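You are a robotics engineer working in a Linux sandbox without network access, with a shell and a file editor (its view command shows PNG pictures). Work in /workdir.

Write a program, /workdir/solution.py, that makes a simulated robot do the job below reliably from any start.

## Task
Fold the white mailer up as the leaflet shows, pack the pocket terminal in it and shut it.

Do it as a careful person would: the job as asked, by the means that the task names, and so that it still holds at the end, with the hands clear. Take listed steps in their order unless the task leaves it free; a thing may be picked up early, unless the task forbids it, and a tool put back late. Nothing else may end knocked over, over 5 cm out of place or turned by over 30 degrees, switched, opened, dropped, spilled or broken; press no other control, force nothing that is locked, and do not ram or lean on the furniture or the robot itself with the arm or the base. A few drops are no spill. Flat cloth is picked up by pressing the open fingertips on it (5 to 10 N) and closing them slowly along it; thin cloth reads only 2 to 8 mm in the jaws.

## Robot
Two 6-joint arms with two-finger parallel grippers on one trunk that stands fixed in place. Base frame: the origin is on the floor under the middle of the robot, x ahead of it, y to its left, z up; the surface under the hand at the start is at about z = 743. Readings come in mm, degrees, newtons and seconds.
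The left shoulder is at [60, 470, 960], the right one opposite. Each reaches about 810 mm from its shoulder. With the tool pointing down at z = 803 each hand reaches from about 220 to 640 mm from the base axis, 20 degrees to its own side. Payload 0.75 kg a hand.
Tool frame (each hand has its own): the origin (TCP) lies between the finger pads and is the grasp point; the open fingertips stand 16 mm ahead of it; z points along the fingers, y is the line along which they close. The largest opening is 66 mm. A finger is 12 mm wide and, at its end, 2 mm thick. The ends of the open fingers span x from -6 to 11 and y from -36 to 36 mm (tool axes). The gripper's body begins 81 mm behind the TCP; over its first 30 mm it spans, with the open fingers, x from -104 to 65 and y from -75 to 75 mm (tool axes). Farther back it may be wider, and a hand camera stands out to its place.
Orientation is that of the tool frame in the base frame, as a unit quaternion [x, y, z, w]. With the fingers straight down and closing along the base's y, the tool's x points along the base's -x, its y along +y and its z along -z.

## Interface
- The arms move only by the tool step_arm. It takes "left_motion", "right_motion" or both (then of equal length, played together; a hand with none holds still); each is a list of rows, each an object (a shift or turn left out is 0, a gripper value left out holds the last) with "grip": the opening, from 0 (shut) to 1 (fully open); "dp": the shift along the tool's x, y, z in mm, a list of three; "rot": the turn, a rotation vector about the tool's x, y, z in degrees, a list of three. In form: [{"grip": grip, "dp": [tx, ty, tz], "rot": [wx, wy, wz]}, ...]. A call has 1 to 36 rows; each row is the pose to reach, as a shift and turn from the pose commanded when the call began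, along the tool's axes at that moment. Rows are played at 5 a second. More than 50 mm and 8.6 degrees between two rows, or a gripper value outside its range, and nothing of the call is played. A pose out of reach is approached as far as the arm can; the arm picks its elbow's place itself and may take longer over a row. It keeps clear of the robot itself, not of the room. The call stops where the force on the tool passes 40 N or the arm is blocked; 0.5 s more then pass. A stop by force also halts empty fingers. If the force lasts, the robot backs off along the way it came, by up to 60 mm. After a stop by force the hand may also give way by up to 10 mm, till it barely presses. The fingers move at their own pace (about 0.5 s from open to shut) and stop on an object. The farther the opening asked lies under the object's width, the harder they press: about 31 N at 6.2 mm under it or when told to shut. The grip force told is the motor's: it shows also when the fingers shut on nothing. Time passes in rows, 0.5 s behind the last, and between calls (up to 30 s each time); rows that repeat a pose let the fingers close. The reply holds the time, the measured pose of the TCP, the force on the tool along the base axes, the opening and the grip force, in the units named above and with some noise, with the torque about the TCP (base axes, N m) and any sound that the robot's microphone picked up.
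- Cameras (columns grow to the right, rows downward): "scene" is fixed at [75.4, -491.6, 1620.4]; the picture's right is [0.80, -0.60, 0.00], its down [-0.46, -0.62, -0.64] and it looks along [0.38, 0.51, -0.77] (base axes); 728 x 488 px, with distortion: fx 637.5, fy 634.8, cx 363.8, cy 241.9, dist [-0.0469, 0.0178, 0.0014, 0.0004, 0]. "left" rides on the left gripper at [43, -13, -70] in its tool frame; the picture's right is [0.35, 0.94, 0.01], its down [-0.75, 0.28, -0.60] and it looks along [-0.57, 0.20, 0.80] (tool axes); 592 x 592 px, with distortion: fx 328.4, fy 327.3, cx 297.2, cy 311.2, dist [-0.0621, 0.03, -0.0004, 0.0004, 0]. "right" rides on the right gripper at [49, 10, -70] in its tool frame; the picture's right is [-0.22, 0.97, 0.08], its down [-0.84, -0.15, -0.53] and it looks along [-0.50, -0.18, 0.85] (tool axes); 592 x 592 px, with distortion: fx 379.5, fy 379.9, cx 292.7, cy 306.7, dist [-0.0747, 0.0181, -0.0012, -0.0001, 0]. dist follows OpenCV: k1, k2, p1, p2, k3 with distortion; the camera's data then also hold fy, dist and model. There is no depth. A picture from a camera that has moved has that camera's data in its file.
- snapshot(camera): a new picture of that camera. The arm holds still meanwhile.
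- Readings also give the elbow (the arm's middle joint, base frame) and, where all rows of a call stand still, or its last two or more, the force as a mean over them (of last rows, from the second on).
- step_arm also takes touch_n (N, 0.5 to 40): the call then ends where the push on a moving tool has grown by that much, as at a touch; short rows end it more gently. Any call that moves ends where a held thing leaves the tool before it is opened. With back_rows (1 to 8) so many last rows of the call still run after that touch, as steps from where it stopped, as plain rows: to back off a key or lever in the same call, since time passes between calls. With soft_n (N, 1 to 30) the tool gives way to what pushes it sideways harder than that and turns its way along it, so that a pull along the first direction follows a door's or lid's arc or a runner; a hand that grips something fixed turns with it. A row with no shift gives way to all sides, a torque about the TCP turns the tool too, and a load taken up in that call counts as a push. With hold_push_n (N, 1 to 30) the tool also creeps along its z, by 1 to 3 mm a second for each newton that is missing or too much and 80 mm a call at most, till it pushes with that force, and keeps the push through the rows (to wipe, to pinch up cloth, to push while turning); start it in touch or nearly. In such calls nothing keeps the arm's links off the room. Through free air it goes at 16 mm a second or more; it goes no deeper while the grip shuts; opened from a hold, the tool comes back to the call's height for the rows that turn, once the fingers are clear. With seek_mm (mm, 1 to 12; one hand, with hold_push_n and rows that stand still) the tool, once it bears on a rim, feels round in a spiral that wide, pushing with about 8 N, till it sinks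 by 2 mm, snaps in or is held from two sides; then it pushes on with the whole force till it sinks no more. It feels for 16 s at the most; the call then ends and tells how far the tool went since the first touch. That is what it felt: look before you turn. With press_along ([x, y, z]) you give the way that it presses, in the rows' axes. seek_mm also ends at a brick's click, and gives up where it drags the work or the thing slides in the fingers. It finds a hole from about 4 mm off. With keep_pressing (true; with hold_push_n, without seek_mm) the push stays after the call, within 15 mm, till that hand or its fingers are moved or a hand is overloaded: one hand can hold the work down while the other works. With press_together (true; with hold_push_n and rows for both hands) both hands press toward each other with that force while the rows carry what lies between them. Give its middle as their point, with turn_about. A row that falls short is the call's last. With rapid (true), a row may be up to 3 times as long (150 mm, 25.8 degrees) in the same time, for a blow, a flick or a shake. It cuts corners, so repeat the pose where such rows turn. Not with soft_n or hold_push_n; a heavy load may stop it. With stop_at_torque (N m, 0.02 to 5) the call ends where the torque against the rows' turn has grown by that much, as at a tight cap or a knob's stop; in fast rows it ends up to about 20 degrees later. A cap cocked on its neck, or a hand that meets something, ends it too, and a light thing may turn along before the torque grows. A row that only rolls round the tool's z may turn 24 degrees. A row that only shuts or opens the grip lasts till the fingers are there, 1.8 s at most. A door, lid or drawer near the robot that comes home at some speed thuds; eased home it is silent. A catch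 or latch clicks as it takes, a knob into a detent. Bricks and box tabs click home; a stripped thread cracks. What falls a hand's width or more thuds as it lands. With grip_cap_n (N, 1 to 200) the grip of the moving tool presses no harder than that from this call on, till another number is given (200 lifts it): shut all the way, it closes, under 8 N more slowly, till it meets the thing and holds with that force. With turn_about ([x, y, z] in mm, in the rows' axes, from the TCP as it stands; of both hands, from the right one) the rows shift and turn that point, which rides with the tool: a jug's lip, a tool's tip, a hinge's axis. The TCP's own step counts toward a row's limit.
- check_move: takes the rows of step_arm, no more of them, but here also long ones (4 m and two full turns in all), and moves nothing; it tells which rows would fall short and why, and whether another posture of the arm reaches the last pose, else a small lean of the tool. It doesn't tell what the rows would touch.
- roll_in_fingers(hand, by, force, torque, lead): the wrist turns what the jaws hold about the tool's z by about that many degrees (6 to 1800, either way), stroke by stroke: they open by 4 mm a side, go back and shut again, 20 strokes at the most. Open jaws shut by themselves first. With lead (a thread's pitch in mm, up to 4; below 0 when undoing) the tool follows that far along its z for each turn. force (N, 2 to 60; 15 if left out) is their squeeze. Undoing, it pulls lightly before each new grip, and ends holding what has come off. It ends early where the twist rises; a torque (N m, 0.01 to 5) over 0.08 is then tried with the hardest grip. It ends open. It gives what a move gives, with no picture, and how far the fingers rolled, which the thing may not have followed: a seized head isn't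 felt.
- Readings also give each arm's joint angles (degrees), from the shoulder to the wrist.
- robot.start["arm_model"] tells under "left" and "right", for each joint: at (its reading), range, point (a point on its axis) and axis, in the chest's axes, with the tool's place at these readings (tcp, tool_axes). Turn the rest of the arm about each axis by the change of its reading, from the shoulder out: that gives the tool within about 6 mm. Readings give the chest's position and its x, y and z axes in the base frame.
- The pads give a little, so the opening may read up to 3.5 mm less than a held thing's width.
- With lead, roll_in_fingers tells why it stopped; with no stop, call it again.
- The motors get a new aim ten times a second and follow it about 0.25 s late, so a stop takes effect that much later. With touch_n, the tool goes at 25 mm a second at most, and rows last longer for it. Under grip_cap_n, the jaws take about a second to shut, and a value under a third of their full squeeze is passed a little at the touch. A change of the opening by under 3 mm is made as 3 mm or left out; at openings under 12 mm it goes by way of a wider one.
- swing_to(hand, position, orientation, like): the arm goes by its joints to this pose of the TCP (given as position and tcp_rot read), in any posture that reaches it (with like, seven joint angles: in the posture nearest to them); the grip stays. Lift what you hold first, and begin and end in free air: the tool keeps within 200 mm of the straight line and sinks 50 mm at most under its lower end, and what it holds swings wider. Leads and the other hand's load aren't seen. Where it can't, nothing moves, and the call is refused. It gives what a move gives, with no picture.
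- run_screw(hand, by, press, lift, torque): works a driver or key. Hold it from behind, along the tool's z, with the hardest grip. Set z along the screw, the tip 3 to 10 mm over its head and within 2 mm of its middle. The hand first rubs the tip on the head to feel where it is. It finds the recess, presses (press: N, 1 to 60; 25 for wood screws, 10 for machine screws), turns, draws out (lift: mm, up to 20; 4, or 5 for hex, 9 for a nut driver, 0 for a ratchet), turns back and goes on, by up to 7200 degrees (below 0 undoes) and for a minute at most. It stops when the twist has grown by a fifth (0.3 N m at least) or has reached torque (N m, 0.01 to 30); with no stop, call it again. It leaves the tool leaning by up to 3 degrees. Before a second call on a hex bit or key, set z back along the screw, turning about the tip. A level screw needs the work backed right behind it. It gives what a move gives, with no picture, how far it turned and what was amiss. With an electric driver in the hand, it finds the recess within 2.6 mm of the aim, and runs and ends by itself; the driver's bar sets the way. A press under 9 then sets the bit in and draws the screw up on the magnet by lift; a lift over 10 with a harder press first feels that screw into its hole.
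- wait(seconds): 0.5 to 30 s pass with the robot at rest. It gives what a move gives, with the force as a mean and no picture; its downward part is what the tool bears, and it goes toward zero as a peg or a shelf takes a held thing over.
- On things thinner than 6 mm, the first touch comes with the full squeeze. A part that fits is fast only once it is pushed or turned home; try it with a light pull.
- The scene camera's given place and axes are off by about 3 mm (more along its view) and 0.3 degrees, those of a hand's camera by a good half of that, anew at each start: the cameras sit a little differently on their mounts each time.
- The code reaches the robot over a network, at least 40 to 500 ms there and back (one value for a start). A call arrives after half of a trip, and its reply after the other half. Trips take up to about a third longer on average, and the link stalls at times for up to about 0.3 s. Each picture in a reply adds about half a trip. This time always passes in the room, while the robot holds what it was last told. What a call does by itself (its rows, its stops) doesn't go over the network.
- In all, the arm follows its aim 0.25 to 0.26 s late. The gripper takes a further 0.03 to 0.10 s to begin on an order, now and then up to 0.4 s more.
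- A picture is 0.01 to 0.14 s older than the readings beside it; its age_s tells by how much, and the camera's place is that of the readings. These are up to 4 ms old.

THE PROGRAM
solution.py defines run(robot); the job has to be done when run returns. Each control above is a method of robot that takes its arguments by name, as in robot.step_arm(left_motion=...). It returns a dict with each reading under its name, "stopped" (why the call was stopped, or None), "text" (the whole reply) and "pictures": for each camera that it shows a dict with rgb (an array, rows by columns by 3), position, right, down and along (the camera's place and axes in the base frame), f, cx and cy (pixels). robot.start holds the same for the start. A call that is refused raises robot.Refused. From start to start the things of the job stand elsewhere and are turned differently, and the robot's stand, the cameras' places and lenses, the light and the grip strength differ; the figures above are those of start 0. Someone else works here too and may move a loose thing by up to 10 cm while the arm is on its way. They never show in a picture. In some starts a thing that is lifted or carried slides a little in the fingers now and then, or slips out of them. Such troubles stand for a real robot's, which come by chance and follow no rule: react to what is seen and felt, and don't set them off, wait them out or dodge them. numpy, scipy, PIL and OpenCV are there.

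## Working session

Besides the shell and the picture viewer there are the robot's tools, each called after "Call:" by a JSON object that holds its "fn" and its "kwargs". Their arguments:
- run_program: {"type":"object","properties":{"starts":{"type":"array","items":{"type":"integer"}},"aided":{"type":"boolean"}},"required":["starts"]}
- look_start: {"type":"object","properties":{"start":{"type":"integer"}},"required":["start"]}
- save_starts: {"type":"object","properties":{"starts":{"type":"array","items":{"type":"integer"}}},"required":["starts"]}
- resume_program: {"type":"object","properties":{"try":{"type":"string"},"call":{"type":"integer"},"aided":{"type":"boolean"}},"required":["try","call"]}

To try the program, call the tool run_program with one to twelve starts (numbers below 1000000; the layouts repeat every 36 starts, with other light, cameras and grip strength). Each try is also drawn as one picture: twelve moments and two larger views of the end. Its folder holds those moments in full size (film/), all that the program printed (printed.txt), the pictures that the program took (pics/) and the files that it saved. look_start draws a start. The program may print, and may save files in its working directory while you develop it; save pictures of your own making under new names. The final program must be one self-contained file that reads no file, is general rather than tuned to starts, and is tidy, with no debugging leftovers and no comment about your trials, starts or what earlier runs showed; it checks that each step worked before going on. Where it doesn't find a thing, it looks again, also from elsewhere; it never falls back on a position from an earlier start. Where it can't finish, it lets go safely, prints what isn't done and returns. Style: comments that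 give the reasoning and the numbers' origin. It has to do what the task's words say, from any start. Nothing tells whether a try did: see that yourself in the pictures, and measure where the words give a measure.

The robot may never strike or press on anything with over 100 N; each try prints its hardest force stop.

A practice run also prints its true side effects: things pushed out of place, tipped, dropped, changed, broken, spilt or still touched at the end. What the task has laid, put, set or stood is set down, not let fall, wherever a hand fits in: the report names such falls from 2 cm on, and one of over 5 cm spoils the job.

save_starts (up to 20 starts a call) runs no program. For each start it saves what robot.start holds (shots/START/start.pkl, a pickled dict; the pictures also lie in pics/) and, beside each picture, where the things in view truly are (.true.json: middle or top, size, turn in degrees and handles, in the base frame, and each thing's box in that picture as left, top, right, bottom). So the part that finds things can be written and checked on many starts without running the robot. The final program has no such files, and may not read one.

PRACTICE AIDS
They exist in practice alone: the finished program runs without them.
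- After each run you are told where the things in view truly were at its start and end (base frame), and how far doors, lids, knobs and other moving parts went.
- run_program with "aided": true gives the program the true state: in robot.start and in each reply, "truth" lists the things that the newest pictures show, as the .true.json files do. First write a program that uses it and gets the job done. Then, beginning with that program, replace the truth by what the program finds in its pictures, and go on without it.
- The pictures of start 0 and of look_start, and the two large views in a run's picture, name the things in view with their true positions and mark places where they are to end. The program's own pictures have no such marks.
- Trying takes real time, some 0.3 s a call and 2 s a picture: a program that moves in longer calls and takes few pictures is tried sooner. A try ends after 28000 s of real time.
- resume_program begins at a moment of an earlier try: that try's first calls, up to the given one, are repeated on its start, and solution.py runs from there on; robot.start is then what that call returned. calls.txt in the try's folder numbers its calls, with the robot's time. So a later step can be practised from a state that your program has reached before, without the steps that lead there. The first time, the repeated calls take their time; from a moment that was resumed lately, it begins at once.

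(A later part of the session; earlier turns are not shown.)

Call:
{"fn": "run_program", "kwargs": {"starts": [216,218,219,220,221,223,224,225,226,228], "aided": true}}

```text
start 216: the program ran to its end; ended at 895 s after 365 calls; force stops 0; side effects: none; picture: runs/087_start216/film.png
truly, at the start (base frame, mm): white mailer middle [321.0, -31.0, 744.0], turned -92.0 degrees; pocket terminal middle [590.0, -297.0, 756.0], turned 93.0 degrees; white mailer inside top [325.0, -31.0, 745.0], turned -92.0 degrees; white mailer left outer wall middle [325.0, 91.0, 744.0], turned to 0.0 degrees (shut 90.0, open 0.0); white mailer left wall top middle [326.0, 119.0, 744.0], turned to 0.0 degrees (shut 90.0, open 0.0); white mailer left back ear middle [405.0, 85.0, 744.0], turned to 0.0 degrees (shut 90.0, open 0.0); white mailer left inner wall middle [327.0, 147.0, 744.0], turned to 0.0 degrees (shut 90.0, open 0.0); white mailer left front ear middle [244.0, 89.0, 744.0], turned to -0.0 degrees (shut 90.0, open 0.0); white mailer back wall middle [404.0, -33.0, 744.0], turned to -0.0 degrees (shut 90.0, open 0.0); white mailer right back ear middle [398.0, -151.0, 744.0], turned to 0.0 degrees (shut 90.0, open 0.0); white mailer right lid wing middle [483.0, -142.0, 744.0], turned to 0.0 degrees (shut 90.0, open 0.0); white mailer right inner wall middle [316.0, -209.0, 744.0], turned to 0.0 degrees (shut 90.0, open 0.0); white mailer front wall middle [240.0, -28.0, 744.0], turned to 0.0 degrees (shut 90.0, open 0.0); white mailer left lid wing middle [490.0, 71.0, 744.0], turned to 0.0 degrees (shut 90.0, open 0.0); white mailer right wall top middle [317.0, -181.0, 744.0], turned to 0.0 degrees (shut 90.0, open 0.0); white mailer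 right outer wall middle [318.0, -153.0, 744.0], turned to 0.0 degrees (shut 90.0, open 0.0)
truly, at the end (base frame, mm): white mailer right wall top middle [374.0, -39.0, 796.0], turned to 91.8 degrees (shut 90.0, open 0.0); white mailer left wall top middle [349.0, 146.0, 796.0], turned to 89.6 degrees (shut 90.0, open 0.0); white mailer right lid wing middle [372.0, -34.0, 774.0], turned to 88.8 degrees (shut 90.0, open 0.0); white mailer right outer wall middle [375.0, -42.0, 770.0], turned to 89.5 degrees (shut 90.0, open 0.0); white mailer right inner wall middle [374.0, -37.0, 770.0], turned to 87.4 degrees (shut 90.0, open 0.0); white mailer left lid wing middle [348.0, 141.0, 774.0], turned to 87.9 degrees (shut 90.0, open 0.0); white mailer left outer wall middle [348.0, 149.0, 770.0], turned to 89.5 degrees (shut 90.0, open 0.0); white mailer left inner wall middle [349.0, 144.0, 770.0], turned to 90.5 degrees (shut 90.0, open 0.0); white mailer lid middle [361.0, 53.0, 793.0], turned to 90.7 degrees (shut 90.0, open 0.0); white mailer back wall middle [416.0, 61.0, 770.0], turned to 91.4 degrees (shut 90.0, open 0.0); white mailer front wall middle [306.0, 46.0, 769.0], turned to 89.0 degrees (shut 90.0, open 0.0); white mailer tuck flap middle [308.0, 46.0, 768.0], turned to 88.8 degrees (shut 90.0, open 0.0); mailer leaflet middle [775.0, 39.0, 875.0], turned -90.0 degrees
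truly, parts that move: white mailer left outer wall turns from 90 (shut) to 0 (open) degrees: 0 at the start, -0.2 to 90.5 on the way, 89.5 at the end; white mailer left wall top turns from 90 (shut) to 0 (open) degrees: 0 at the start, -0.4 to 102.5 on the way, 89.6 at the end; white mailer left back ear turns from 90 (shut) to 0 (open) degrees: 0 at the start, -2.7 to 161 on the way, 89.5 at the end; white mailer left inner wall turns from 90 (shut) to 0 (open) degrees: 0 at the start, 0 to 103.7 on the way, 90.5 at the end; white mailer left front ear turns from 90 (shut) to 0 (open) degrees: -0 at the start, -54.9 to 166.1 on the way, 89.5 at the end; white mailer back wall turns from 90 (shut) to 0 (open) degrees: -0 at the start, -0 to 140.1 on the way, 91.4 at the end; white mailer right back ear turns from 90 (shut) to 0 (open) degrees: 0 at the start, -3.1 to 162.5 on the way, 89.5 at the end; white mailer right lid wing turns from 90 (shut) to 0 (open) degrees: 0 at the start, -1.4 to 88.8 on the way, 88.8 at the end
27 cal [321.2 -33.5 -91.9] [ 0.2 -2.5] 0.3 7
30 rise 1 0.1
65 cal [348.1  46.4 -90.6] [ 1.1 -1.6] 0.5 20
71 rise -1 -0.3
91 rise 1 -0.6
  !! 242 ['heard: click, click']
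  !! 257 ['heard: click, click']
END
cpu 63

start 218: the program did not end by itself; ended at 754 s after 378 calls; force stops 0; side effects: none; picture: runs/087_start218/film.png
truly, at the start (base frame, mm): white mailer middle [354.0, 124.0, 741.0], turned -56.0 degrees; pocket terminal middle [385.0, -125.0, 754.0], turned -30.0 degrees; white mailer inside top [357.0, 126.0, 742.0], turned -56.0 degrees; white mailer left lid wing middle [430.0, 306.0, 741.0], turned to 0.0 degrees (shut 90.0, open 0.0); white mailer lid middle [488.0, 216.0, 741.0], turned to 0.0 degrees (shut 90.0, open 0.0); white mailer tuck flap middle [552.0, 260.0, 741.0], turned to 0.0 degrees (shut 90.0, open 0.0); white mailer left back ear middle [354.0, 267.0, 741.0], turned to 0.0 degrees (shut 90.0, open 0.0); white mailer back wall middle [422.0, 171.0, 741.0], turned to -0.0 degrees (shut 90.0, open 0.0); mailer leaflet middle [700.0, 314.0, 872.0], turned -77.0 degrees; white mailer left outer wall middle [285.0, 225.0, 741.0], turned to -0.0 degrees (shut 90.0, open 0.0); white mailer left wall top middle [269.0, 248.0, 741.0], turned to -0.0 degrees (shut 90.0, open 0.0); white mailer right lid wing middle [551.0, 130.0, 741.0], turned to 0.0 degrees (shut 90.0, open 0.0); white mailer left inner wall middle [253.0, 271.0, 741.0], turned to -0.0 degrees (shut 90.0, open 0.0); white mailer right front ear middle [354.0, -18.0, 741.0], turned to -0.0 degrees (shut 90.0, open 0.0); white mailer right back ear middle [487.0, 73.0, 741.0], turned to -0.0 degrees (shut 90.0, open 0.0); white mailer front wall middle [287.0, 78.0, 741.0], turned to 0.0 degrees (shut 90.0, open 0.0)
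truly, at the end (base frame, mm): white mailer middle [355.0, 63.0, 741.0], turned -88.0 degrees; pocket terminal middle [361.0, 62.0, 755.0], turned 1.0 degrees; white mailer inside top [359.0, 63.0, 742.0], turned -88.0 degrees; white mailer left lid wing middle [398.0, 153.0, 852.0], turned to 87.9 degrees (shut 90.0, open 0.0); white mailer right lid wing middle [404.0, -23.0, 852.0], turned to 87.9 degrees (shut 90.0, open 0.0); white mailer left wall top middle [352.0, 157.0, 793.0], turned to 89.1 degrees (shut 90.0, open 0.0); white mailer right wall top middle [359.0, -31.0, 793.0], turned to 88.8 degrees (shut 90.0, open 0.0); white mailer tuck flap middle [412.0, 65.0, 917.0], turned to 53.2 degrees (shut 90.0, open 0.0); white mailer left outer wall middle [352.0, 159.0, 767.0], turned to 89.5 degrees (shut 90.0, open 0.0); white mailer left inner wall middle [352.0, 154.0, 767.0], turned to 91.2 degrees (shut 90.0, open 0.0); white mailer right outer wall middle [359.0, -33.0, 767.0], turned to 89.5 degrees (shut 90.0, open 0.0); white mailer right inner wall middle [359.0, -28.0, 767.0], turned to 91.4 degrees (shut 90.0, open 0.0); white mailer right back ear middle [391.0, -29.0, 765.0], turned to 89.5 degrees (shut 90.0, open 0.0); white mailer left front ear middle [320.0, 155.0, 765.0], turned to 89.5 degrees (shut 90.0, open 0.0); white mailer lid middle [420.0, 65.0, 847.0], turned to -7.5 degrees (shut 90.0, open 0.0); white mailer right front ear middle [327.0, -32.0, 765.0], turned to 89.5 degrees (shut 90.0, open 0.0)
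truly, parts that move: white mailer left lid wing turns from 90 (shut) to 0 (open) degrees: 0 at the start, -1.3 to 88 on the way, 87.9 at the end; white mailer lid turns from 90 (shut) to 0 (open) degrees: 0 at the start, -25.7 to 4.3 on the way, -7.5 at the end; white mailer tuck flap turns from 90 (shut) to 0 (open) degrees: 0 at the start, 0 to 55.9 on the way, 53.2 at the end; white mailer left back ear turns from 90 (shut) to 0 (open) degrees: 0 at the start, -5.7 to 166.8 on the way, 89.5 at the end; white mailer back wall turns from 90 (shut) to 0 (open) degrees: -0 at the start, -0.1 to 142.3 on the way, 89.2 at the end; white mailer left outer wall turns from 90 (shut) to 0 (open) degrees: -0 at the start, -0 to 90.5 on the way, 89.5 at the end; white mailer left wall top turns from 90 (shut) to 0 (open) degrees: -0 at the start, -0.5 to 101.1 on the way, 89.1 at the end; white mailer right lid wing turns from 90 (shut) to 0 (open) degrees: 0 at the start, -0.9 to 88 on the way, 87.9 at the end
27 cal [359.8 122.4 -56. ] [ 5.8 -1.6] -3.1 7
58 rise -1 3.3
93 cal [347.7  55.5 -81.7] [ 4.7 -2.5] -1.7 20
99 rise -1 0.0
119 rise 1 -1.6
  !! 280 ['heard: click, click']
  !! 295 ['heard: click, click']

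start 219: the program ran to its end; ended at 868 s after 387 calls; force stops 0; side effects: none; picture: runs/087_start219/film.png
truly, at the start (base frame, mm): white mailer middle [309.0, 117.0, 741.0], turned -107.0 degrees; pocket terminal middle [332.0, -164.0, 754.0], turned 24.0 degrees; white mailer inside top [313.0, 116.0, 742.0], turned -107.0 degrees; white mailer right back ear middle [352.0, -19.0, 741.0], turned to 0.0 degrees (shut 90.0, open 0.0); white mailer right inner wall middle [257.0, -54.0, 741.0], turned to 0.0 degrees (shut 90.0, open 0.0); white mailer right wall top middle [265.0, -27.0, 741.0], turned to 0.0 degrees (shut 90.0, open 0.0); white mailer right outer wall middle [274.0, 0.0, 741.0], turned to 0.0 degrees (shut 90.0, open 0.0); white mailer right lid wing middle [436.0, -34.0, 741.0], turned to 0.0 degrees (shut 90.0, open 0.0); white mailer left inner wall middle [361.0, 287.0, 741.0], turned to 0.0 degrees (shut 90.0, open 0.0); white mailer left wall top middle [353.0, 261.0, 741.0], turned to 0.0 degrees (shut 90.0, open 0.0); white mailer left outer wall middle [345.0, 233.0, 741.0], turned to -0.0 degrees (shut 90.0, open 0.0); white mailer left back ear middle [421.0, 206.0, 741.0], turned to 0.0 degrees (shut 90.0, open 0.0); white mailer back wall middle [388.0, 93.0, 741.0], turned to -0.0 degrees (shut 90.0, open 0.0); white mailer right front ear middle [198.0, 28.0, 741.0], turned to -0.0 degrees (shut 90.0, open 0.0); white mailer left front ear middle [267.0, 253.0, 741.0], turned to -0.0 degrees (shut 90.0, open 0.0); white mailer lid middle [465.0, 69.0, 741.0], turned to -0.0 degrees (shut 90.0, open 0.0)
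truly, at the end (base frame, mm): white mailer right wall top middle [361.0, -43.0, 793.0], turned to 88.4 degrees (shut 90.0, open 0.0); white mailer left wall top middle [356.0, 144.0, 793.0], turned to 88.4 degrees (shut 90.0, open 0.0); white mailer right lid wing middle [359.0, -38.0, 772.0], turned to 87.9 degrees (shut 90.0, open 0.0); white mailer left lid wing middle [354.0, 139.0, 772.0], turned to 87.8 degrees (shut 90.0, open 0.0); white mailer right outer wall middle [361.0, -46.0, 767.0], turned to 89.5 degrees (shut 90.0, open 0.0); white mailer left outer wall middle [356.0, 146.0, 767.0], turned to 89.5 degrees (shut 90.0, open 0.0); white mailer right inner wall middle [361.0, -41.0, 768.0], turned to 91.8 degrees (shut 90.0, open 0.0); white mailer left inner wall middle [356.0, 142.0, 768.0], turned to 91.8 degrees (shut 90.0, open 0.0); white mailer lid middle [358.0, 50.0, 791.0], turned to 90.8 degrees (shut 90.0, open 0.0); white mailer back wall middle [414.0, 52.0, 767.0], turned to 91.4 degrees (shut 90.0, open 0.0); white mailer front wall middle [302.0, 49.0, 767.0], turned to 89.1 degrees (shut 90.0, open 0.0); white mailer tuck flap middle [304.0, 49.0, 766.0], turned to 88.7 degrees (shut 90.0, open 0.0); mailer leaflet middle [749.0, 52.0, 873.0], turned -92.0 degrees; stripe reader middle [411.0, -492.0, 745.0], turned -91.0 degrees; flat battery middle [502.0, -477.0, 745.0], turned -132.0 degrees
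truly, parts that move: white mailer right back ear turns from 90 (shut) to 0 (open) degrees: 0 at the start, -9.7 to 166.7 on the way, 89.5 at the end; white mailer right inner wall turns from 90 (shut) to 0 (open) degrees: 0 at the start, 0 to 106.2 on the way, 91.8 at the end; white mailer right wall top turns from 90 (shut) to 0 (open) degrees: 0 at the start, -0.6 to 102.5 on the way, 88.4 at the end; white mailer right outer wall turns from 90 (shut) to 0 (open) degrees: 0 at the start, 0 to 90.5 on the way, 89.5 at the end; white mailer right lid wing turns from 90 (shut) to 0 (open) degrees: 0 at the start, 0 to 88 on the way, 87.9 at the end; white mailer left inner wall turns from 90 (shut) to 0 (open) degrees: 0 at the start, 0 to 102.5 on the way, 91.8 at the end; white mailer left wall top turns from 90 (shut) to 0 (open) degrees: 0 at the start, -0.3 to 102.2 on the way, 88.4 at the end; white mailer left outer wall turns from 90 (shut) to 0 (open) degrees: -0 at the start, -0 to 90.5 on the way, 89.5 at the end
27 cal [ 314.2  122.5 -106.7] [5.2 5.5] 0.1 7
bringing the blank between the hands: the left arm has no posture for the push
59 rise -1 1.6
94 cal [298.   61.8 -91.1] [7.  3.8] -0.5 20
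100 rise -1 0.4
120 rise 1 -0.4
  !! 266 ['heard: click, click']
  !! 281 ['heard: click, click']
END
cpu 71

start 220: the program ran to its end; ended at 836 s after 395 calls; force stops 0; side effects: none; picture: runs/087_start220/film.png
truly, at the start (base frame, mm): white mailer middle [351.0, 109.0, 735.0], turned -82.0 degrees; pocket terminal middle [511.0, -162.0, 748.0], turned -94.0 degrees; white mailer inside top [355.0, 110.0, 736.0], turned -82.0 degrees; white mailer left outer wall middle [333.0, 230.0, 735.0], turned to 0.0 degrees (shut 90.0, open 0.0); white mailer left wall top middle [329.0, 258.0, 735.0], turned to 0.0 degrees (shut 90.0, open 0.0); white mailer left back ear middle [413.0, 238.0, 735.0], turned to 0.0 degrees (shut 90.0, open 0.0); white mailer right inner wall middle [377.0, -67.0, 735.0], turned to 0.0 degrees (shut 90.0, open 0.0); white mailer left inner wall middle [325.0, 286.0, 735.0], turned to 0.0 degrees (shut 90.0, open 0.0); white mailer right wall top middle [373.0, -39.0, 735.0], turned to 0.0 degrees (shut 90.0, open 0.0); white mailer left front ear middle [254.0, 214.0, 735.0], turned to -0.0 degrees (shut 90.0, open 0.0); white mailer right outer wall middle [369.0, -11.0, 735.0], turned to 0.0 degrees (shut 90.0, open 0.0); white mailer right front ear middle [288.0, -19.0, 735.0], turned to -0.0 degrees (shut 90.0, open 0.0); white mailer back wall middle [432.0, 121.0, 735.0], turned to -0.0 degrees (shut 90.0, open 0.0); white mailer left lid wing middle [499.0, 239.0, 735.0], turned to 0.0 degrees (shut 90.0, open 0.0); white mailer front wall middle [270.0, 98.0, 735.0], turned to 0.0 degrees (shut 90.0, open 0.0); white mailer right back ear middle [448.0, 4.0, 735.0], turned to 0.0 degrees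 (shut 90.0, open 0.0)
truly, at the end (base frame, mm): white mailer left wall top middle [362.0, 151.0, 787.0], turned to 88.0 degrees (shut 90.0, open 0.0); white mailer right wall top middle [376.0, -36.0, 787.0], turned to 88.3 degrees (shut 90.0, open 0.0); white mailer left lid wing middle [361.0, 145.0, 766.0], turned to 88.1 degrees (shut 90.0, open 0.0); white mailer right lid wing middle [374.0, -31.0, 766.0], turned to 88.1 degrees (shut 90.0, open 0.0); white mailer left outer wall middle [362.0, 153.0, 761.0], turned to 89.5 degrees (shut 90.0, open 0.0); white mailer right outer wall middle [377.0, -38.0, 761.0], turned to 89.5 degrees (shut 90.0, open 0.0); white mailer left inner wall middle [363.0, 148.0, 762.0], turned to 92.2 degrees (shut 90.0, open 0.0); white mailer right inner wall middle [376.0, -34.0, 762.0], turned to 91.8 degrees (shut 90.0, open 0.0); white mailer lid middle [369.0, 57.0, 785.0], turned to 90.7 degrees (shut 90.0, open 0.0); white mailer back wall middle [425.0, 61.0, 761.0], turned to 91.5 degrees (shut 90.0, open 0.0); white mailer front wall middle [313.0, 53.0, 761.0], turned to 89.0 degrees (shut 90.0, open 0.0); white mailer tuck flap middle [315.0, 53.0, 760.0], turned to 88.8 degrees (shut 90.0, open 0.0); mailer leaflet middle [727.0, 242.0, 867.0], turned -92.0 degrees; flat battery middle [548.0, -459.0, 739.0], turned -48.0 degrees
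truly, parts that move: white mailer left outer wall turns from 90 (shut) to 0 (open) degrees: 0 at the start, 0 to 90.5 on the way, 89.5 at the end; white mailer left wall top turns from 90 (shut) to 0 (open) degrees: 0 at the start, -0.5 to 100.8 on the way, 88 at the end; white mailer left back ear turns from 90 (shut) to 0 (open) degrees: 0 at the start, -5 to 167.1 on the way, 89.5 at the end; white mailer right inner wall turns from 90 (shut) to 0 (open) degrees: 0 at the start, 0 to 106.9 on the way, 91.8 at the end; white mailer left inner wall turns from 90 (shut) to 0 (open) degrees: 0 at the start, 0 to 104 on the way, 92.2 at the end; white mailer right wall top turns from 90 (shut) to 0 (open) degrees: 0 at the start, -0.7 to 102.6 on the way, 88.3 at the end; white mailer left front ear turns from 90 (shut) to 0 (open) degrees: -0 at the start, -50.7 to 169.5 on the way, 89.5 at the end; white mailer right outer wall turns from 90 (shut) to 0 (open) degrees: 0 at the start, -0.2 to 90.5 on the way, 89.5 at the end
27 cal [350.5 106.6 -81.9] [-0.5 -2.4] -3.2 7
52 rise -1 2.4
87 cal [302.8  53.8 -81.5] [ 1.8 -2.2] -4.5 20
93 rise -1 1.6
113 rise 1 0.8
  !! 274 ['heard: click, click']
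  !! 289 ['heard: click, click']
END
cpu 69

start 221: the program ran to its end; ended at 840 s after 422 calls; force stops 0; side effects: none; picture: runs/087_start221/film.png
truly, at the start (base frame, mm): white mailer middle [355.0, 263.0, 733.0], turned -75.0 degrees; pocket terminal middle [487.0, -62.0, 746.0], turned 104.0 degrees; white mailer inside top [359.0, 264.0, 734.0], turned -75.0 degrees; white mailer right inner wall middle [400.0, 90.0, 733.0], turned to 0.0 degrees (shut 90.0, open 0.0); white mailer right wall top middle [393.0, 117.0, 733.0], turned to 0.0 degrees (shut 90.0, open 0.0); white mailer left inner wall middle [310.0, 435.0, 733.0], turned to 0.0 degrees (shut 90.0, open 0.0); white mailer right front ear middle [307.0, 128.0, 733.0], turned to -0.0 degrees (shut 90.0, open 0.0); white mailer left wall top middle [317.0, 408.0, 733.0], turned to 0.0 degrees (shut 90.0, open 0.0); white mailer right outer wall middle [386.0, 145.0, 733.0], turned to 0.0 degrees (shut 90.0, open 0.0); white mailer left outer wall middle [324.0, 381.0, 733.0], turned to 0.0 degrees (shut 90.0, open 0.0); white mailer left back ear middle [403.0, 397.0, 733.0], turned to 0.0 degrees (shut 90.0, open 0.0); white mailer left front ear middle [248.0, 356.0, 733.0], turned to -0.0 degrees (shut 90.0, open 0.0); white mailer left lid wing middle [488.0, 408.0, 733.0], turned to 0.0 degrees (shut 90.0, open 0.0); white mailer right back ear middle [463.0, 169.0, 733.0], turned to 0.0 degrees (shut 90.0, open 0.0); white mailer back wall middle [435.0, 283.0, 733.0], turned to -0.0 degrees (shut 90.0, open 0.0); white mailer front wall middle [276.0, 242.0, 733.0], turned to 0.0 degrees (shut 90.0, open 0.0)
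truly, at the end (base frame, mm): white mailer right wall top middle [377.0, -39.0, 785.0], turned to 87.9 degrees (shut 90.0, open 0.0); white mailer left wall top middle [361.0, 147.0, 785.0], turned to 89.3 degrees (shut 90.0, open 0.0); white mailer right lid wing middle [376.0, -34.0, 764.0], turned to 88.0 degrees (shut 90.0, open 0.0); white mailer right outer wall middle [378.0, -42.0, 759.0], turned to 89.5 degrees (shut 90.0, open 0.0); white mailer left lid wing middle [361.0, 142.0, 764.0], turned to 87.9 degrees (shut 90.0, open 0.0); white mailer left outer wall middle [361.0, 150.0, 759.0], turned to 89.5 degrees (shut 90.0, open 0.0); white mailer right inner wall middle [377.0, -37.0, 760.0], turned to 92.2 degrees (shut 90.0, open 0.0); white mailer left inner wall middle [362.0, 145.0, 760.0], turned to 90.8 degrees (shut 90.0, open 0.0); white mailer lid middle [369.0, 54.0, 783.0], turned to 90.9 degrees (shut 90.0, open 0.0); white mailer back wall middle [425.0, 59.0, 759.0], turned to 91.3 degrees (shut 90.0, open 0.0); white mailer front wall middle [313.0, 49.0, 759.0], turned to 89.2 degrees (shut 90.0, open 0.0); white mailer tuck flap middle [315.0, 49.0, 758.0], turned to 88.6 degrees (shut 90.0, open 0.0); stripe reader middle [367.0, -344.0, 737.0], turned -101.0 degrees; flat battery middle [508.0, -339.0, 737.0], turned -71.0 degrees; round speaker middle [431.0, -412.0, 737.0], turned -91.0 degrees; mailer leaflet middle [742.0, 192.0, 865.0], turned -94.0 degrees
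truly, parts that move: white mailer right inner wall turns from 90 (shut) to 0 (open) degrees: 0 at the start, 0 to 107.1 on the way, 92.2 at the end; white mailer right wall top turns from 90 (shut) to 0 (open) degrees: 0 at the start, -0.5 to 98.8 on the way, 87.9 at the end; white mailer left inner wall turns from 90 (shut) to 0 (open) degrees: 0 at the start, 0 to 102.4 on the way, 90.8 at the end; white mailer right front ear turns from 90 (shut) to 0 (open) degrees: -0 at the start, -49 to 169.6 on the way, 89.5 at the end; white mailer left wall top turns from 90 (shut) to 0 (open) degrees: 0 at the start, -0.3 to 100.9 on the way, 89.3 at the end; white mailer right outer wall turns from 90 (shut) to 0 (open) degrees: 0 at the start, 0 to 90.5 on the way, 89.5 at the end; white mailer left outer wall turns from 90 (shut) to 0 (open) degrees: 0 at the start, -0.2 to 90.5 on the way, 89.5 at the end; white mailer left back ear turns from 90 (shut) to 0 (open) degrees: 0 at the start, -6.4 to 168.4 on the way, 89.5 at the end
27 cal [350.9 265.1 -74.7] [-4.1  2.1] 0.7 7
52 rise -1 1.5
63 rise -1 0.2
79 rise -1 0.0
114 cal [329.6  74.2 -88.8] [-2.4  3.2] -1.3 20
120 rise -1 -0.0
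140 rise 1 -0.2
  !! 300 ['heard: click, click']
  !! 318 ['heard: click, click']
END
cpu 80

start 223: the program did not end by itself; ended at 665 s after 327 calls; force stops 0; side effects: none; picture: runs/087_start223/film.png
truly, at the start (base frame, mm): white mailer middle [307.0, 104.0, 738.0], turned -66.0 degrees; pocket terminal middle [545.0, -146.0, 750.0], turned 122.0 degrees; white mailer inside top [311.0, 105.0, 739.0], turned -66.0 degrees; white mailer left back ear middle [333.0, 244.0, 738.0], turned to 0.0 degrees (shut 90.0, open 0.0); white mailer back wall middle [382.0, 137.0, 738.0], turned to -0.0 degrees (shut 90.0, open 0.0); white mailer left lid wing middle [415.0, 268.0, 738.0], turned to 0.0 degrees (shut 90.0, open 0.0); white mailer lid middle [456.0, 169.0, 738.0], turned to -0.0 degrees (shut 90.0, open 0.0); white mailer left outer wall middle [258.0, 215.0, 738.0], turned to 0.0 degrees (shut 90.0, open 0.0); white mailer left wall top middle [246.0, 241.0, 738.0], turned to 0.0 degrees (shut 90.0, open 0.0); white mailer right inner wall middle [379.0, -59.0, 738.0], turned to 0.0 degrees (shut 90.0, open 0.0); white mailer left inner wall middle [235.0, 267.0, 738.0], turned to 0.0 degrees (shut 90.0, open 0.0); white mailer right front ear middle [281.0, -37.0, 738.0], turned to -0.0 degrees (shut 90.0, open 0.0); white mailer right wall top middle [368.0, -34.0, 738.0], turned to 0.0 degrees (shut 90.0, open 0.0); white mailer tuck flap middle [527.0, 201.0, 738.0], turned to -0.0 degrees (shut 90.0, open 0.0); white mailer right outer wall middle [356.0, -8.0, 738.0], turned to 0.0 degrees (shut 90.0, open 0.0); white mailer left front ear middle [186.0, 179.0, 738.0], turned to -0.0 degrees (shut 90.0, open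 0.0)
truly, at the end (base frame, mm): white mailer middle [358.0, 53.0, 738.0], turned -87.0 degrees; pocket terminal middle [358.0, 53.0, 752.0], turned 3.0 degrees; white mailer inside top [362.0, 54.0, 739.0], turned -87.0 degrees; white mailer left lid wing middle [412.0, 163.0, 846.0], turned to -1.3 degrees (shut 90.0, open 0.0); white mailer right lid wing middle [423.0, -50.0, 846.0], turned to -1.3 degrees (shut 90.0, open 0.0); white mailer right wall top middle [363.0, -40.0, 790.0], turned to 88.7 degrees (shut 90.0, open 0.0); white mailer left wall top middle [353.0, 147.0, 790.0], turned to 89.6 degrees (shut 90.0, open 0.0); white mailer tuck flap middle [404.0, 56.0, 914.0], turned to 52.8 degrees (shut 90.0, open 0.0); white mailer right outer wall middle [363.0, -42.0, 764.0], turned to 89.5 degrees (shut 90.0, open 0.0); white mailer left outer wall middle [353.0, 149.0, 764.0], turned to 89.5 degrees (shut 90.0, open 0.0); white mailer right inner wall middle [363.0, -38.0, 764.0], turned to 91.6 degrees (shut 90.0, open 0.0); white mailer left inner wall middle [353.0, 145.0, 764.0], turned to 90.7 degrees (shut 90.0, open 0.0); white mailer left back ear middle [384.0, 149.0, 761.0], turned to 89.5 degrees (shut 90.0, open 0.0); white mailer right back ear middle [394.0, -38.0, 761.0], turned to 89.5 degrees (shut 90.0, open 0.0); white mailer right front ear middle [331.0, -42.0, 762.0], turned to 89.5 degrees (shut 90.0, open 0.0); white mailer left front ear middle [322.0, 145.0, 762.0], turned to 89.5 degrees (shut 90.0, open 0.0)
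truly, parts that move: white mailer left back ear turns from 90 (shut) to 0 (open) degrees: 0 at the start, -2.9 to 160.9 on the way, 89.5 at the end; white mailer back wall turns from 90 (shut) to 0 (open) degrees: -0 at the start, -0 to 140.2 on the way, 91.3 at the end; white mailer left lid wing turns from 90 (shut) to 0 (open) degrees: 0 at the start, -1.4 to 0 on the way, -1.3 at the end; white mailer lid turns from 90 (shut) to 0 (open) degrees: -0 at the start, -24.5 to 4.4 on the way, -5.9 at the end; white mailer left outer wall turns from 90 (shut) to 0 (open) degrees: 0 at the start, 0 to 90.5 on the way, 89.5 at the end; white mailer left wall top turns from 90 (shut) to 0 (open) degrees: 0 at the start, -0.5 to 102.9 on the way, 89.6 at the end; white mailer right inner wall turns from 90 (shut) to 0 (open) degrees: 0 at the start, 0 to 108.8 on the way, 91.6 at the end; white mailer left inner wall turns from 90 (shut) to 0 (open) degrees: 0 at the start, 0 to 103.7 on the way, 90.7 at the end
27 cal [314.3 102.7 -66. ] [ 7.3 -1.3] 2.3 7
52 rise -1 -0.6
87 cal [306.7  69.8 -88. ] [ 6.7 -0.2] 0.7 20
93 rise -1 -0.6
113 rise 1 -0.7
  !! 260 ['heard: click, click']
  !! 275 ['heard: click, click']

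start 224: the program did not end by itself; ended at 513 s after 259 calls; force stops 0; side effects: none; picture: runs/087_start224/film.png
truly, at the start (base frame, mm): white mailer middle [371.0, 144.0, 731.0], turned -84.0 degrees; pocket terminal middle [486.0, -106.0, 744.0], turned -89.0 degrees; white mailer inside top [375.0, 144.0, 732.0], turned -84.0 degrees; white mailer left inner wall middle [352.0, 321.0, 731.0], turned to 0.0 degrees (shut 90.0, open 0.0); white mailer left wall top middle [355.0, 293.0, 731.0], turned to 0.0 degrees (shut 90.0, open 0.0); white mailer left back ear middle [438.0, 270.0, 731.0], turned to 0.0 degrees (shut 90.0, open 0.0); white mailer left outer wall middle [358.0, 265.0, 731.0], turned to 0.0 degrees (shut 90.0, open 0.0); white mailer right inner wall middle [391.0, -33.0, 731.0], turned to 0.0 degrees (shut 90.0, open 0.0); white mailer right wall top middle [388.0, -5.0, 731.0], turned to 0.0 degrees (shut 90.0, open 0.0); white mailer right front ear middle [304.0, 18.0, 731.0], turned to -0.0 degrees (shut 90.0, open 0.0); white mailer right outer wall middle [385.0, 23.0, 731.0], turned to 0.0 degrees (shut 90.0, open 0.0); white mailer left front ear middle [278.0, 252.0, 731.0], turned to -0.0 degrees (shut 90.0, open 0.0); white mailer left lid wing middle [524.0, 268.0, 731.0], turned to 0.0 degrees (shut 90.0, open 0.0); white mailer right back ear middle [464.0, 36.0, 731.0], turned to 0.0 degrees (shut 90.0, open 0.0); white mailer back wall middle [453.0, 153.0, 731.0], turned to -0.0 degrees (shut 90.0, open 0.0); white mailer front wall middle [290.0, 135.0, 731.0], turned to 0.0 degrees (shut 90.0, open 0.0)
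truly, at the end (base frame, mm): white mailer middle [359.0, 52.0, 731.0], turned -88.0 degrees; pocket terminal middle [521.0, -277.0, 744.0], turned 179.0 degrees; white mailer inside top [363.0, 52.0, 732.0], turned -88.0 degrees; white mailer right lid wing middle [456.0, -52.0, 833.0], turned to -1.3 degrees (shut 90.0, open 0.0); white mailer left lid wing middle [450.0, 161.0, 833.0], turned to -1.3 degrees (shut 90.0, open 0.0); white mailer left inner wall middle [355.0, 209.0, 786.0], turned to 1.3 degrees (shut 90.0, open 0.0); white mailer right inner wall middle [364.0, -105.0, 786.0], turned to 1.3 degrees (shut 90.0, open 0.0); white mailer left wall top middle [355.0, 189.0, 767.0], turned to 1.3 degrees (shut 90.0, open 0.0); white mailer right wall top middle [363.0, -85.0, 767.0], turned to 1.3 degrees (shut 90.0, open 0.0); white mailer left back ear middle [398.0, 146.0, 763.0], turned to 91.4 degrees (shut 90.0, open 0.0); white mailer right back ear middle [403.0, -40.0, 763.0], turned to 91.7 degrees (shut 90.0, open 0.0); white mailer left outer wall middle [356.0, 167.0, 748.0], turned to 40.8 degrees (shut 90.0, open 0.0); white mailer right outer wall middle [362.0, -64.0, 748.0], turned to 40.7 degrees (shut 90.0, open 0.0); white mailer left front ear middle [324.0, 144.0, 757.0], turned to 90.1 degrees (shut 90.0, open 0.0); white mailer right front ear middle [329.0, -40.0, 757.0], turned to 96.5 degrees (shut 90.0, open 0.0); white mailer tuck flap middle [479.0, 55.0, 904.0], turned to 0.0 degrees (shut 90.0, open 0.0)
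truly, parts that move: white mailer left inner wall turns from 90 (shut) to 0 (open) degrees: 0 at the start, 0 to 8 on the way, 1.3 at the end; white mailer left wall top turns from 90 (shut) to 0 (open) degrees: 0 at the start, -0.3 to 8.7 on the way, 1.3 at the end; white mailer left back ear turns from 90 (shut) to 0 (open) degrees: 0 at the start, -6.4 to 160.6 on the way, 91.4 at the end; white mailer left outer wall turns from 90 (shut) to 0 (open) degrees: 0 at the start, -0.1 to 41.2 on the way, 40.8 at the end; white mailer right inner wall turns from 90 (shut) to 0 (open) degrees: 0 at the start, 0 to 7.4 on the way, 1.3 at the end; white mailer right wall top turns from 90 (shut) to 0 (open) degrees: 0 at the start, -0.6 to 8.2 on the way, 1.3 at the end; white mailer right front ear turns from 90 (shut) to 0 (open) degrees: -0 at the start, -57.7 to 172 on the way, 96.5 at the end; white mailer right outer wall turns from 90 (shut) to 0 (open) degrees: 0 at the start, 0 to 41.2 on the way, 40.7 at the end
27 cal [378.  148.5 -83.4] [7.  4.5] 0.8 7
58 rise -1 1.4
93 cal [401.7  59.8 -81.8] [7.7 3.8] 0.7 20
99 rise -1 -1.0
119 rise 1 -1.1

start 225: the program did not end by itself; ended at 341 s after 178 calls; force stops 0; side effects: none; picture: runs/087_start225/film.png
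truly, at the start (base frame, mm): white mailer middle [321.0, 180.0, 742.0], turned -66.0 degrees; pocket terminal middle [346.0, -83.0, 754.0], turned -133.0 degrees; white mailer inside top [325.0, 181.0, 743.0], turned -66.0 degrees; white mailer right inner wall middle [393.0, 17.0, 742.0], turned to 0.0 degrees (shut 90.0, open 0.0); white mailer right wall top middle [382.0, 42.0, 742.0], turned to 0.0 degrees (shut 90.0, open 0.0); white mailer right outer wall middle [370.0, 68.0, 742.0], turned to 0.0 degrees (shut 90.0, open 0.0); white mailer right front ear middle [295.0, 40.0, 742.0], turned to -0.0 degrees (shut 90.0, open 0.0); white mailer right back ear middle [442.0, 104.0, 742.0], turned to 0.0 degrees (shut 90.0, open 0.0); white mailer front wall middle [247.0, 147.0, 742.0], turned to 0.0 degrees (shut 90.0, open 0.0); white mailer left back ear middle [348.0, 320.0, 742.0], turned to 0.0 degrees (shut 90.0, open 0.0); white mailer left lid wing middle [430.0, 344.0, 742.0], turned to 0.0 degrees (shut 90.0, open 0.0); white mailer back wall middle [397.0, 213.0, 742.0], turned to -0.0 degrees (shut 90.0, open 0.0); white mailer left outer wall middle [272.0, 292.0, 742.0], turned to 0.0 degrees (shut 90.0, open 0.0); white mailer left wall top middle [261.0, 317.0, 742.0], turned to 0.0 degrees (shut 90.0, open 0.0); white mailer right lid wing middle [515.0, 148.0, 742.0], turned to 0.0 degrees (shut 90.0, open 0.0); white mailer left inner wall middle [250.0, 343.0, 742.0], turned to 0.0 degrees (shut 90.0, open 0.0)
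truly, at the end (base frame, mm): white mailer middle [361.0, 53.0, 742.0], turned -86.0 degrees; pocket terminal middle [348.0, -345.0, 761.0], turned -90.0 degrees; white mailer inside top [365.0, 54.0, 743.0], turned -86.0 degrees; white mailer left lid wing middle [432.0, 165.0, 849.0], turned to -3.4 degrees (shut 90.0, open 0.0); white mailer right lid wing middle [444.0, -49.0, 849.0], turned to -0.9 degrees (shut 90.0, open 0.0); white mailer left back ear middle [413.0, 175.0, 766.0], turned to 2.0 degrees (shut 90.0, open 0.0); white mailer right back ear middle [429.0, -61.0, 766.0], turned to -1.1 degrees (shut 90.0, open 0.0); white mailer tuck flap middle [452.0, 59.0, 923.0], turned to 0.0 degrees (shut 90.0, open 0.0); white mailer lid middle [437.0, 58.0, 847.0], turned to 0.6 degrees (shut 90.0, open 0.0); white mailer right wall top middle [370.0, -97.0, 742.0], turned to -0.6 degrees (shut 90.0, open 0.0); white mailer right inner wall middle [372.0, -125.0, 742.0], turned to 0.6 degrees (shut 90.0, open 0.0); white mailer left wall top middle [351.0, 203.0, 742.0], turned to 1.3 degrees (shut 90.0, open 0.0); white mailer right front ear middle [300.0, -66.0, 765.0], turned to -23.8 degrees (shut 90.0, open 0.0); white mailer left inner wall middle [350.0, 231.0, 743.0], turned to 1.3 degrees (shut 90.0, open 0.0); white mailer right outer wall middle [368.0, -68.0, 742.0], turned to 0.0 degrees (shut 90.0, open 0.0); white mailer left outer wall middle [353.0, 175.0, 742.0], turned to 0.0 degrees (shut 90.0, open 0.0)
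truly, parts that move: white mailer right inner wall turns from 90 (shut) to 0 (open) degrees: 0 at the start, 0 to 0.7 on the way, 0.6 at the end; white mailer right wall top turns from 90 (shut) to 0 (open) degrees: 0 at the start, -0.7 to 1.3 on the way, -0.6 at the end; white mailer right outer wall turns from 90 (shut) to 0 (open) degrees: 0 at the start, 0 to 0.3 on the way, 0 at the end; white mailer right front ear turns from 90 (shut) to 0 (open) degrees: -0 at the start, -53 to 15.9 on the way, -23.8 at the end; white mailer right back ear turns from 90 (shut) to 0 (open) degrees: 0 at the start, -6.7 to 0 on the way, -1.1 at the end; white mailer front wall turns from 90 (shut) to 0 (open) degrees: 0 at the start, 0 to 156 on the way, 86 at the end; white mailer left back ear turns from 90 (shut) to 0 (open) degrees: 0 at the start, -7.1 to 16.3 on the way, 2 at the end; white mailer left lid wing turns from 90 (shut) to 0 (open) degrees: 0 at the start, -3.4 to 0 on the way, -3.4 at the end
27 cal [321.7 178.9 -66.3] [ 0.7 -1.1] 1.5 7
54 rise -1 -1.0
65 rise -1 -2.3
100 cal [305.6  72.3 -92.3] [-1.4 -0.7] 1.3 20
106 rise -1 -1.8
126 rise 1 -0.8

start 226: the program ran to its end; ended at 923 s after 420 calls; force stops 0; side effects: none; picture: runs/087_start226/film.png
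truly, at the start (base frame, mm): white mailer middle [351.0, 158.0, 748.0], turned -90.0 degrees; pocket terminal middle [478.0, -152.0, 760.0], turned 125.0 degrees; white mailer inside top [355.0, 158.0, 749.0], turned -90.0 degrees; white mailer left outer wall middle [351.0, 280.0, 748.0], turned to 0.0 degrees (shut 90.0, open 0.0); white mailer left wall top middle [351.0, 308.0, 748.0], turned to 0.0 degrees (shut 90.0, open 0.0); white mailer left front ear middle [271.0, 276.0, 748.0], turned to -0.0 degrees (shut 90.0, open 0.0); white mailer left back ear middle [432.0, 275.0, 748.0], turned to 0.0 degrees (shut 90.0, open 0.0); white mailer front wall middle [269.0, 158.0, 748.0], turned to 0.0 degrees (shut 90.0, open 0.0); white mailer left inner wall middle [351.0, 336.0, 748.0], turned to 0.0 degrees (shut 90.0, open 0.0); white mailer back wall middle [433.0, 158.0, 748.0], turned to -0.0 degrees (shut 90.0, open 0.0); white mailer left lid wing middle [516.0, 264.0, 748.0], turned to 0.0 degrees (shut 90.0, open 0.0); white mailer right inner wall middle [350.0, -20.0, 748.0], turned to 0.0 degrees (shut 90.0, open 0.0); white mailer lid middle [514.0, 157.0, 748.0], turned to -0.0 degrees (shut 90.0, open 0.0); white mailer right wall top middle [350.0, 7.0, 748.0], turned to 0.0 degrees (shut 90.0, open 0.0); white mailer right front ear middle [270.0, 40.0, 748.0], turned to -0.0 degrees (shut 90.0, open 0.0); white mailer right outer wall middle [350.0, 36.0, 748.0], turned to 0.0 degrees (shut 90.0, open 0.0)
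truly, at the end (base frame, mm): white mailer left lid wing middle [352.0, 161.0, 809.0], turned to -29.0 degrees (shut 90.0, open 0.0); white mailer left wall top middle [355.0, 150.0, 800.0], turned to 88.2 degrees (shut 90.0, open 0.0); white mailer right wall top middle [362.0, -37.0, 800.0], turned to 89.1 degrees (shut 90.0, open 0.0); white mailer right lid wing middle [360.0, -32.0, 780.0], turned to 87.9 degrees (shut 90.0, open 0.0); white mailer left outer wall middle [355.0, 153.0, 774.0], turned to 89.5 degrees (shut 90.0, open 0.0); white mailer right outer wall middle [362.0, -39.0, 774.0], turned to 89.5 degrees (shut 90.0, open 0.0); white mailer right inner wall middle [362.0, -35.0, 774.0], turned to 90.9 degrees (shut 90.0, open 0.0); white mailer lid middle [358.0, 57.0, 800.0], turned to 88.6 degrees (shut 90.0, open 0.0); white mailer back wall middle [414.0, 59.0, 774.0], turned to 91.4 degrees (shut 90.0, open 0.0); white mailer tuck flap middle [304.0, 54.0, 777.0], turned to 90.9 degrees (shut 90.0, open 0.0); white mailer front wall middle [302.0, 54.0, 773.0], turned to 89.1 degrees (shut 90.0, open 0.0); flat battery middle [485.0, -348.0, 751.0], turned -129.0 degrees; round speaker middle [395.0, -382.0, 751.0], turned -69.0 degrees; stripe reader middle [310.0, -422.0, 751.0], turned -72.0 degrees; mailer leaflet middle [732.0, 138.0, 879.0], turned -87.0 degrees; tested board middle [524.0, -462.0, 766.0], turned -71.0 degrees
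truly, parts that move: white mailer left outer wall turns from 90 (shut) to 0 (open) degrees: 0 at the start, 0 to 90.5 on the way, 89.5 at the end; white mailer left wall top turns from 90 (shut) to 0 (open) degrees: 0 at the start, -0.3 to 100.9 on the way, 88.2 at the end; white mailer left front ear turns from 90 (shut) to 0 (open) degrees: -0 at the start, -55.6 to 166.9 on the way, 89.5 at the end; white mailer left back ear turns from 90 (shut) to 0 (open) degrees: 0 at the start, -11.7 to 160.3 on the way, 89.5 at the end; white mailer front wall turns from 90 (shut) to 0 (open) degrees: 0 at the start, 0 to 156.7 on the way, 89.1 at the end; white mailer left inner wall turns from 90 (shut) to 0 (open) degrees: 0 at the start, 0 to 104.7 on the way, 91 at the end; white mailer back wall turns from 90 (shut) to 0 (open) degrees: -0 at the start, -0 to 145.3 on the way, 91.4 at the end; white mailer left lid wing turns from 90 (shut) to 0 (open) degrees: 0 at the start, -33.2 to 0 on the way, -29 at the end
27 cal [352.2 156.5 -90.3] [ 1.2 -1.5] 1.0 7
56 rise -1 -2.0
91 cal [354.9  70.3 -91. ] [ 0.9 -1.7] 0.3 19
97 rise -1 -1.8
117 rise 1 -1.5
  !! 267 ['heard: click, click']
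  !! 284 ['heard: click, click']
folding the wings in: a place is out of the right arm's reach
365 AGAIN [367  55 -89] q74 LLW=82(-18)  
368 AGAIN [367  55 -89] q74   
379 AGAIN [364  53 -88] q72 LLW=87(-18)  
END
cpu 73

start 228: the program ran to its end; ended at 890 s after 420 calls; force stops 0; side effects: none; picture: runs/087_start228/film.png
truly, at the start (base frame, mm): white mailer middle [397.0, 233.0, 731.0], turned -96.0 degrees; pocket terminal middle [550.0, -153.0, 744.0], turned -24.0 degrees; white mailer inside top [401.0, 233.0, 732.0], turned -96.0 degrees; white mailer left outer wall middle [410.0, 354.0, 731.0], turned to -0.0 degrees (shut 90.0, open 0.0); white mailer left wall top middle [413.0, 382.0, 731.0], turned to 0.0 degrees (shut 90.0, open 0.0); white mailer left back ear middle [489.0, 342.0, 731.0], turned to 0.0 degrees (shut 90.0, open 0.0); white mailer back wall middle [478.0, 224.0, 731.0], turned to -0.0 degrees (shut 90.0, open 0.0); white mailer left front ear middle [329.0, 359.0, 731.0], turned to -0.0 degrees (shut 90.0, open 0.0); white mailer left inner wall middle [416.0, 410.0, 731.0], turned to 0.0 degrees (shut 90.0, open 0.0); white mailer front wall middle [315.0, 242.0, 731.0], turned to 0.0 degrees (shut 90.0, open 0.0); white mailer left lid wing middle [572.0, 321.0, 731.0], turned to 0.0 degrees (shut 90.0, open 0.0); white mailer lid middle [559.0, 216.0, 731.0], turned to -0.0 degrees (shut 90.0, open 0.0); white mailer right inner wall middle [378.0, 56.0, 731.0], turned to 0.0 degrees (shut 90.0, open 0.0); white mailer right outer wall middle [384.0, 112.0, 731.0], turned to 0.0 degrees (shut 90.0, open 0.0); white mailer right wall top middle [381.0, 84.0, 731.0], turned to 0.0 degrees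 (shut 90.0, open 0.0); white mailer right back ear middle [464.0, 107.0, 731.0], turned to 0.0 degrees (shut 90.0, open 0.0)
truly, at the end (base frame, mm): white mailer right wall top middle [380.0, -34.0, 784.0], turned to 87.8 degrees (shut 90.0, open 0.0); white mailer left wall top middle [371.0, 154.0, 783.0], turned to 89.0 degrees (shut 90.0, open 0.0); white mailer right lid wing middle [378.0, -28.0, 762.0], turned to 88.0 degrees (shut 90.0, open 0.0); white mailer right outer wall middle [380.0, -36.0, 758.0], turned to 89.5 degrees (shut 90.0, open 0.0); white mailer right inner wall middle [380.0, -31.0, 758.0], turned to 92.2 degrees (shut 90.0, open 0.0); white mailer left lid wing middle [369.0, 148.0, 762.0], turned to 87.8 degrees (shut 90.0, open 0.0); white mailer left outer wall middle [371.0, 156.0, 758.0], turned to 89.5 degrees (shut 90.0, open 0.0); white mailer left inner wall middle [371.0, 151.0, 758.0], turned to 91.2 degrees (shut 90.0, open 0.0); white mailer lid middle [375.0, 60.0, 781.0], turned to 90.8 degrees (shut 90.0, open 0.0); white mailer back wall middle [430.0, 63.0, 757.0], turned to 91.4 degrees (shut 90.0, open 0.0); white mailer front wall middle [319.0, 57.0, 757.0], turned to 89.1 degrees (shut 90.0, open 0.0); white mailer tuck flap middle [321.0, 57.0, 756.0], turned to 88.7 degrees (shut 90.0, open 0.0); round speaker middle [500.0, -319.0, 735.0], turned -125.0 degrees; stripe reader middle [436.0, -371.0, 735.0], turned -37.0 degrees; flat battery middle [654.0, -298.0, 735.0], turned -97.0 degrees; aerial frame middle [452.0, -446.0, 736.0], turned -78.0 degrees
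truly, parts that move: white mailer left outer wall turns from 90 (shut) to 0 (open) degrees: -0 at the start, -0 to 90.5 on the way, 89.5 at the end; white mailer left wall top turns from 90 (shut) to 0 (open) degrees: 0 at the start, -0.3 to 103.3 on the way, 89 at the end; white mailer left back ear turns from 90 (shut) to 0 (open) degrees: 0 at the start, -14.3 to 160.1 on the way, 89.5 at the end; white mailer back wall turns from 90 (shut) to 0 (open) degrees: -0 at the start, -0 to 146.5 on the way, 91.4 at the end; white mailer left front ear turns from 90 (shut) to 0 (open) degrees: -0 at the start, -32 to 171 on the way, 89.5 at the end; white mailer left inner wall turns from 90 (shut) to 0 (open) degrees: 0 at the start, 0 to 106.6 on the way, 91.2 at the end; white mailer front wall turns from 90 (shut) to 0 (open) degrees: 0 at the start, 0 to 151.1 on the way, 89.1 at the end; white mailer left lid wing turns from 90 (shut) to 0 (open) degrees: 0 at the start, -8.1 to 87.9 on the way, 87.8 at the end
27 cal [397.5 231.6 -96.5] [ 0.5 -1.4] 3.3 7
52 rise -1 -0.9
63 rise -1 -1.6
98 cal [428.9  58.9 -88.3] [-1.1 -3.1] 3.7 20
104 rise -1 -1.6
124 rise 1 -3.0
  !! 276 ['heard: click, click']
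  !! 291 ['heard: click, click']
packing the terminal: the terminal is not in sight
365 T [382  60 -89] q65 [ 2.9  1.9 -1.3] L=-1 TF=39(56)  
368 AGAIN [383  60 -89] q69 [ 4.1  2.3 -1.1] TF=52  
END
cpu 84
```

```bash
cd /workdir
free -m; cat /sys/fs/cgroup/memory.max /sys/fs/cgroup/memory.events /sys/fs/cgroup/memory.peak 2>&1; dmesg 2>&1 | tail -5; ls runs/087_start225; tail -3 runs/087_start225/calls.txt | cut -c1-200; tail -3 runs/087_start225/printed.txt; df -h . /tmp | cat; du -sh runs; ls -la runs/087_start216/log.pkl
```

```text
               total        used        free      shared  buff/cache   available
Mem:            3983         377        2362          13        1491        3606
Swap:              0           0           0
cat: /sys/fs/cgroup/memory.max: No such file or directory
cat: /sys/fs/cgroup/memory.events: No such file or directory
cat: /sys/fs/cgroup/memory.peak: No such file or directory
bash: line 606: dmesg: command not found
calls.txt
film
film.png
pics
printed.txt
solution.py
176 340.6 s swing_to
177 340.7 s snapshot
178 340.9 s snapshot
100 cal [305.6  72.3 -92.3] [-1.4 -0.7] 1.3 20
106 rise -1 -1.8
126 rise 1 -0.8
Filesystem      Size  Used Avail Use% Mounted on
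/dev/vda        252G   15G   67G  19% /
/dev/vda        252G   15G   67G  19% /
14G	runs
-rw-r--r-- 1 agent agent 206096858 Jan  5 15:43 runs/087_start216/log.pkl
```

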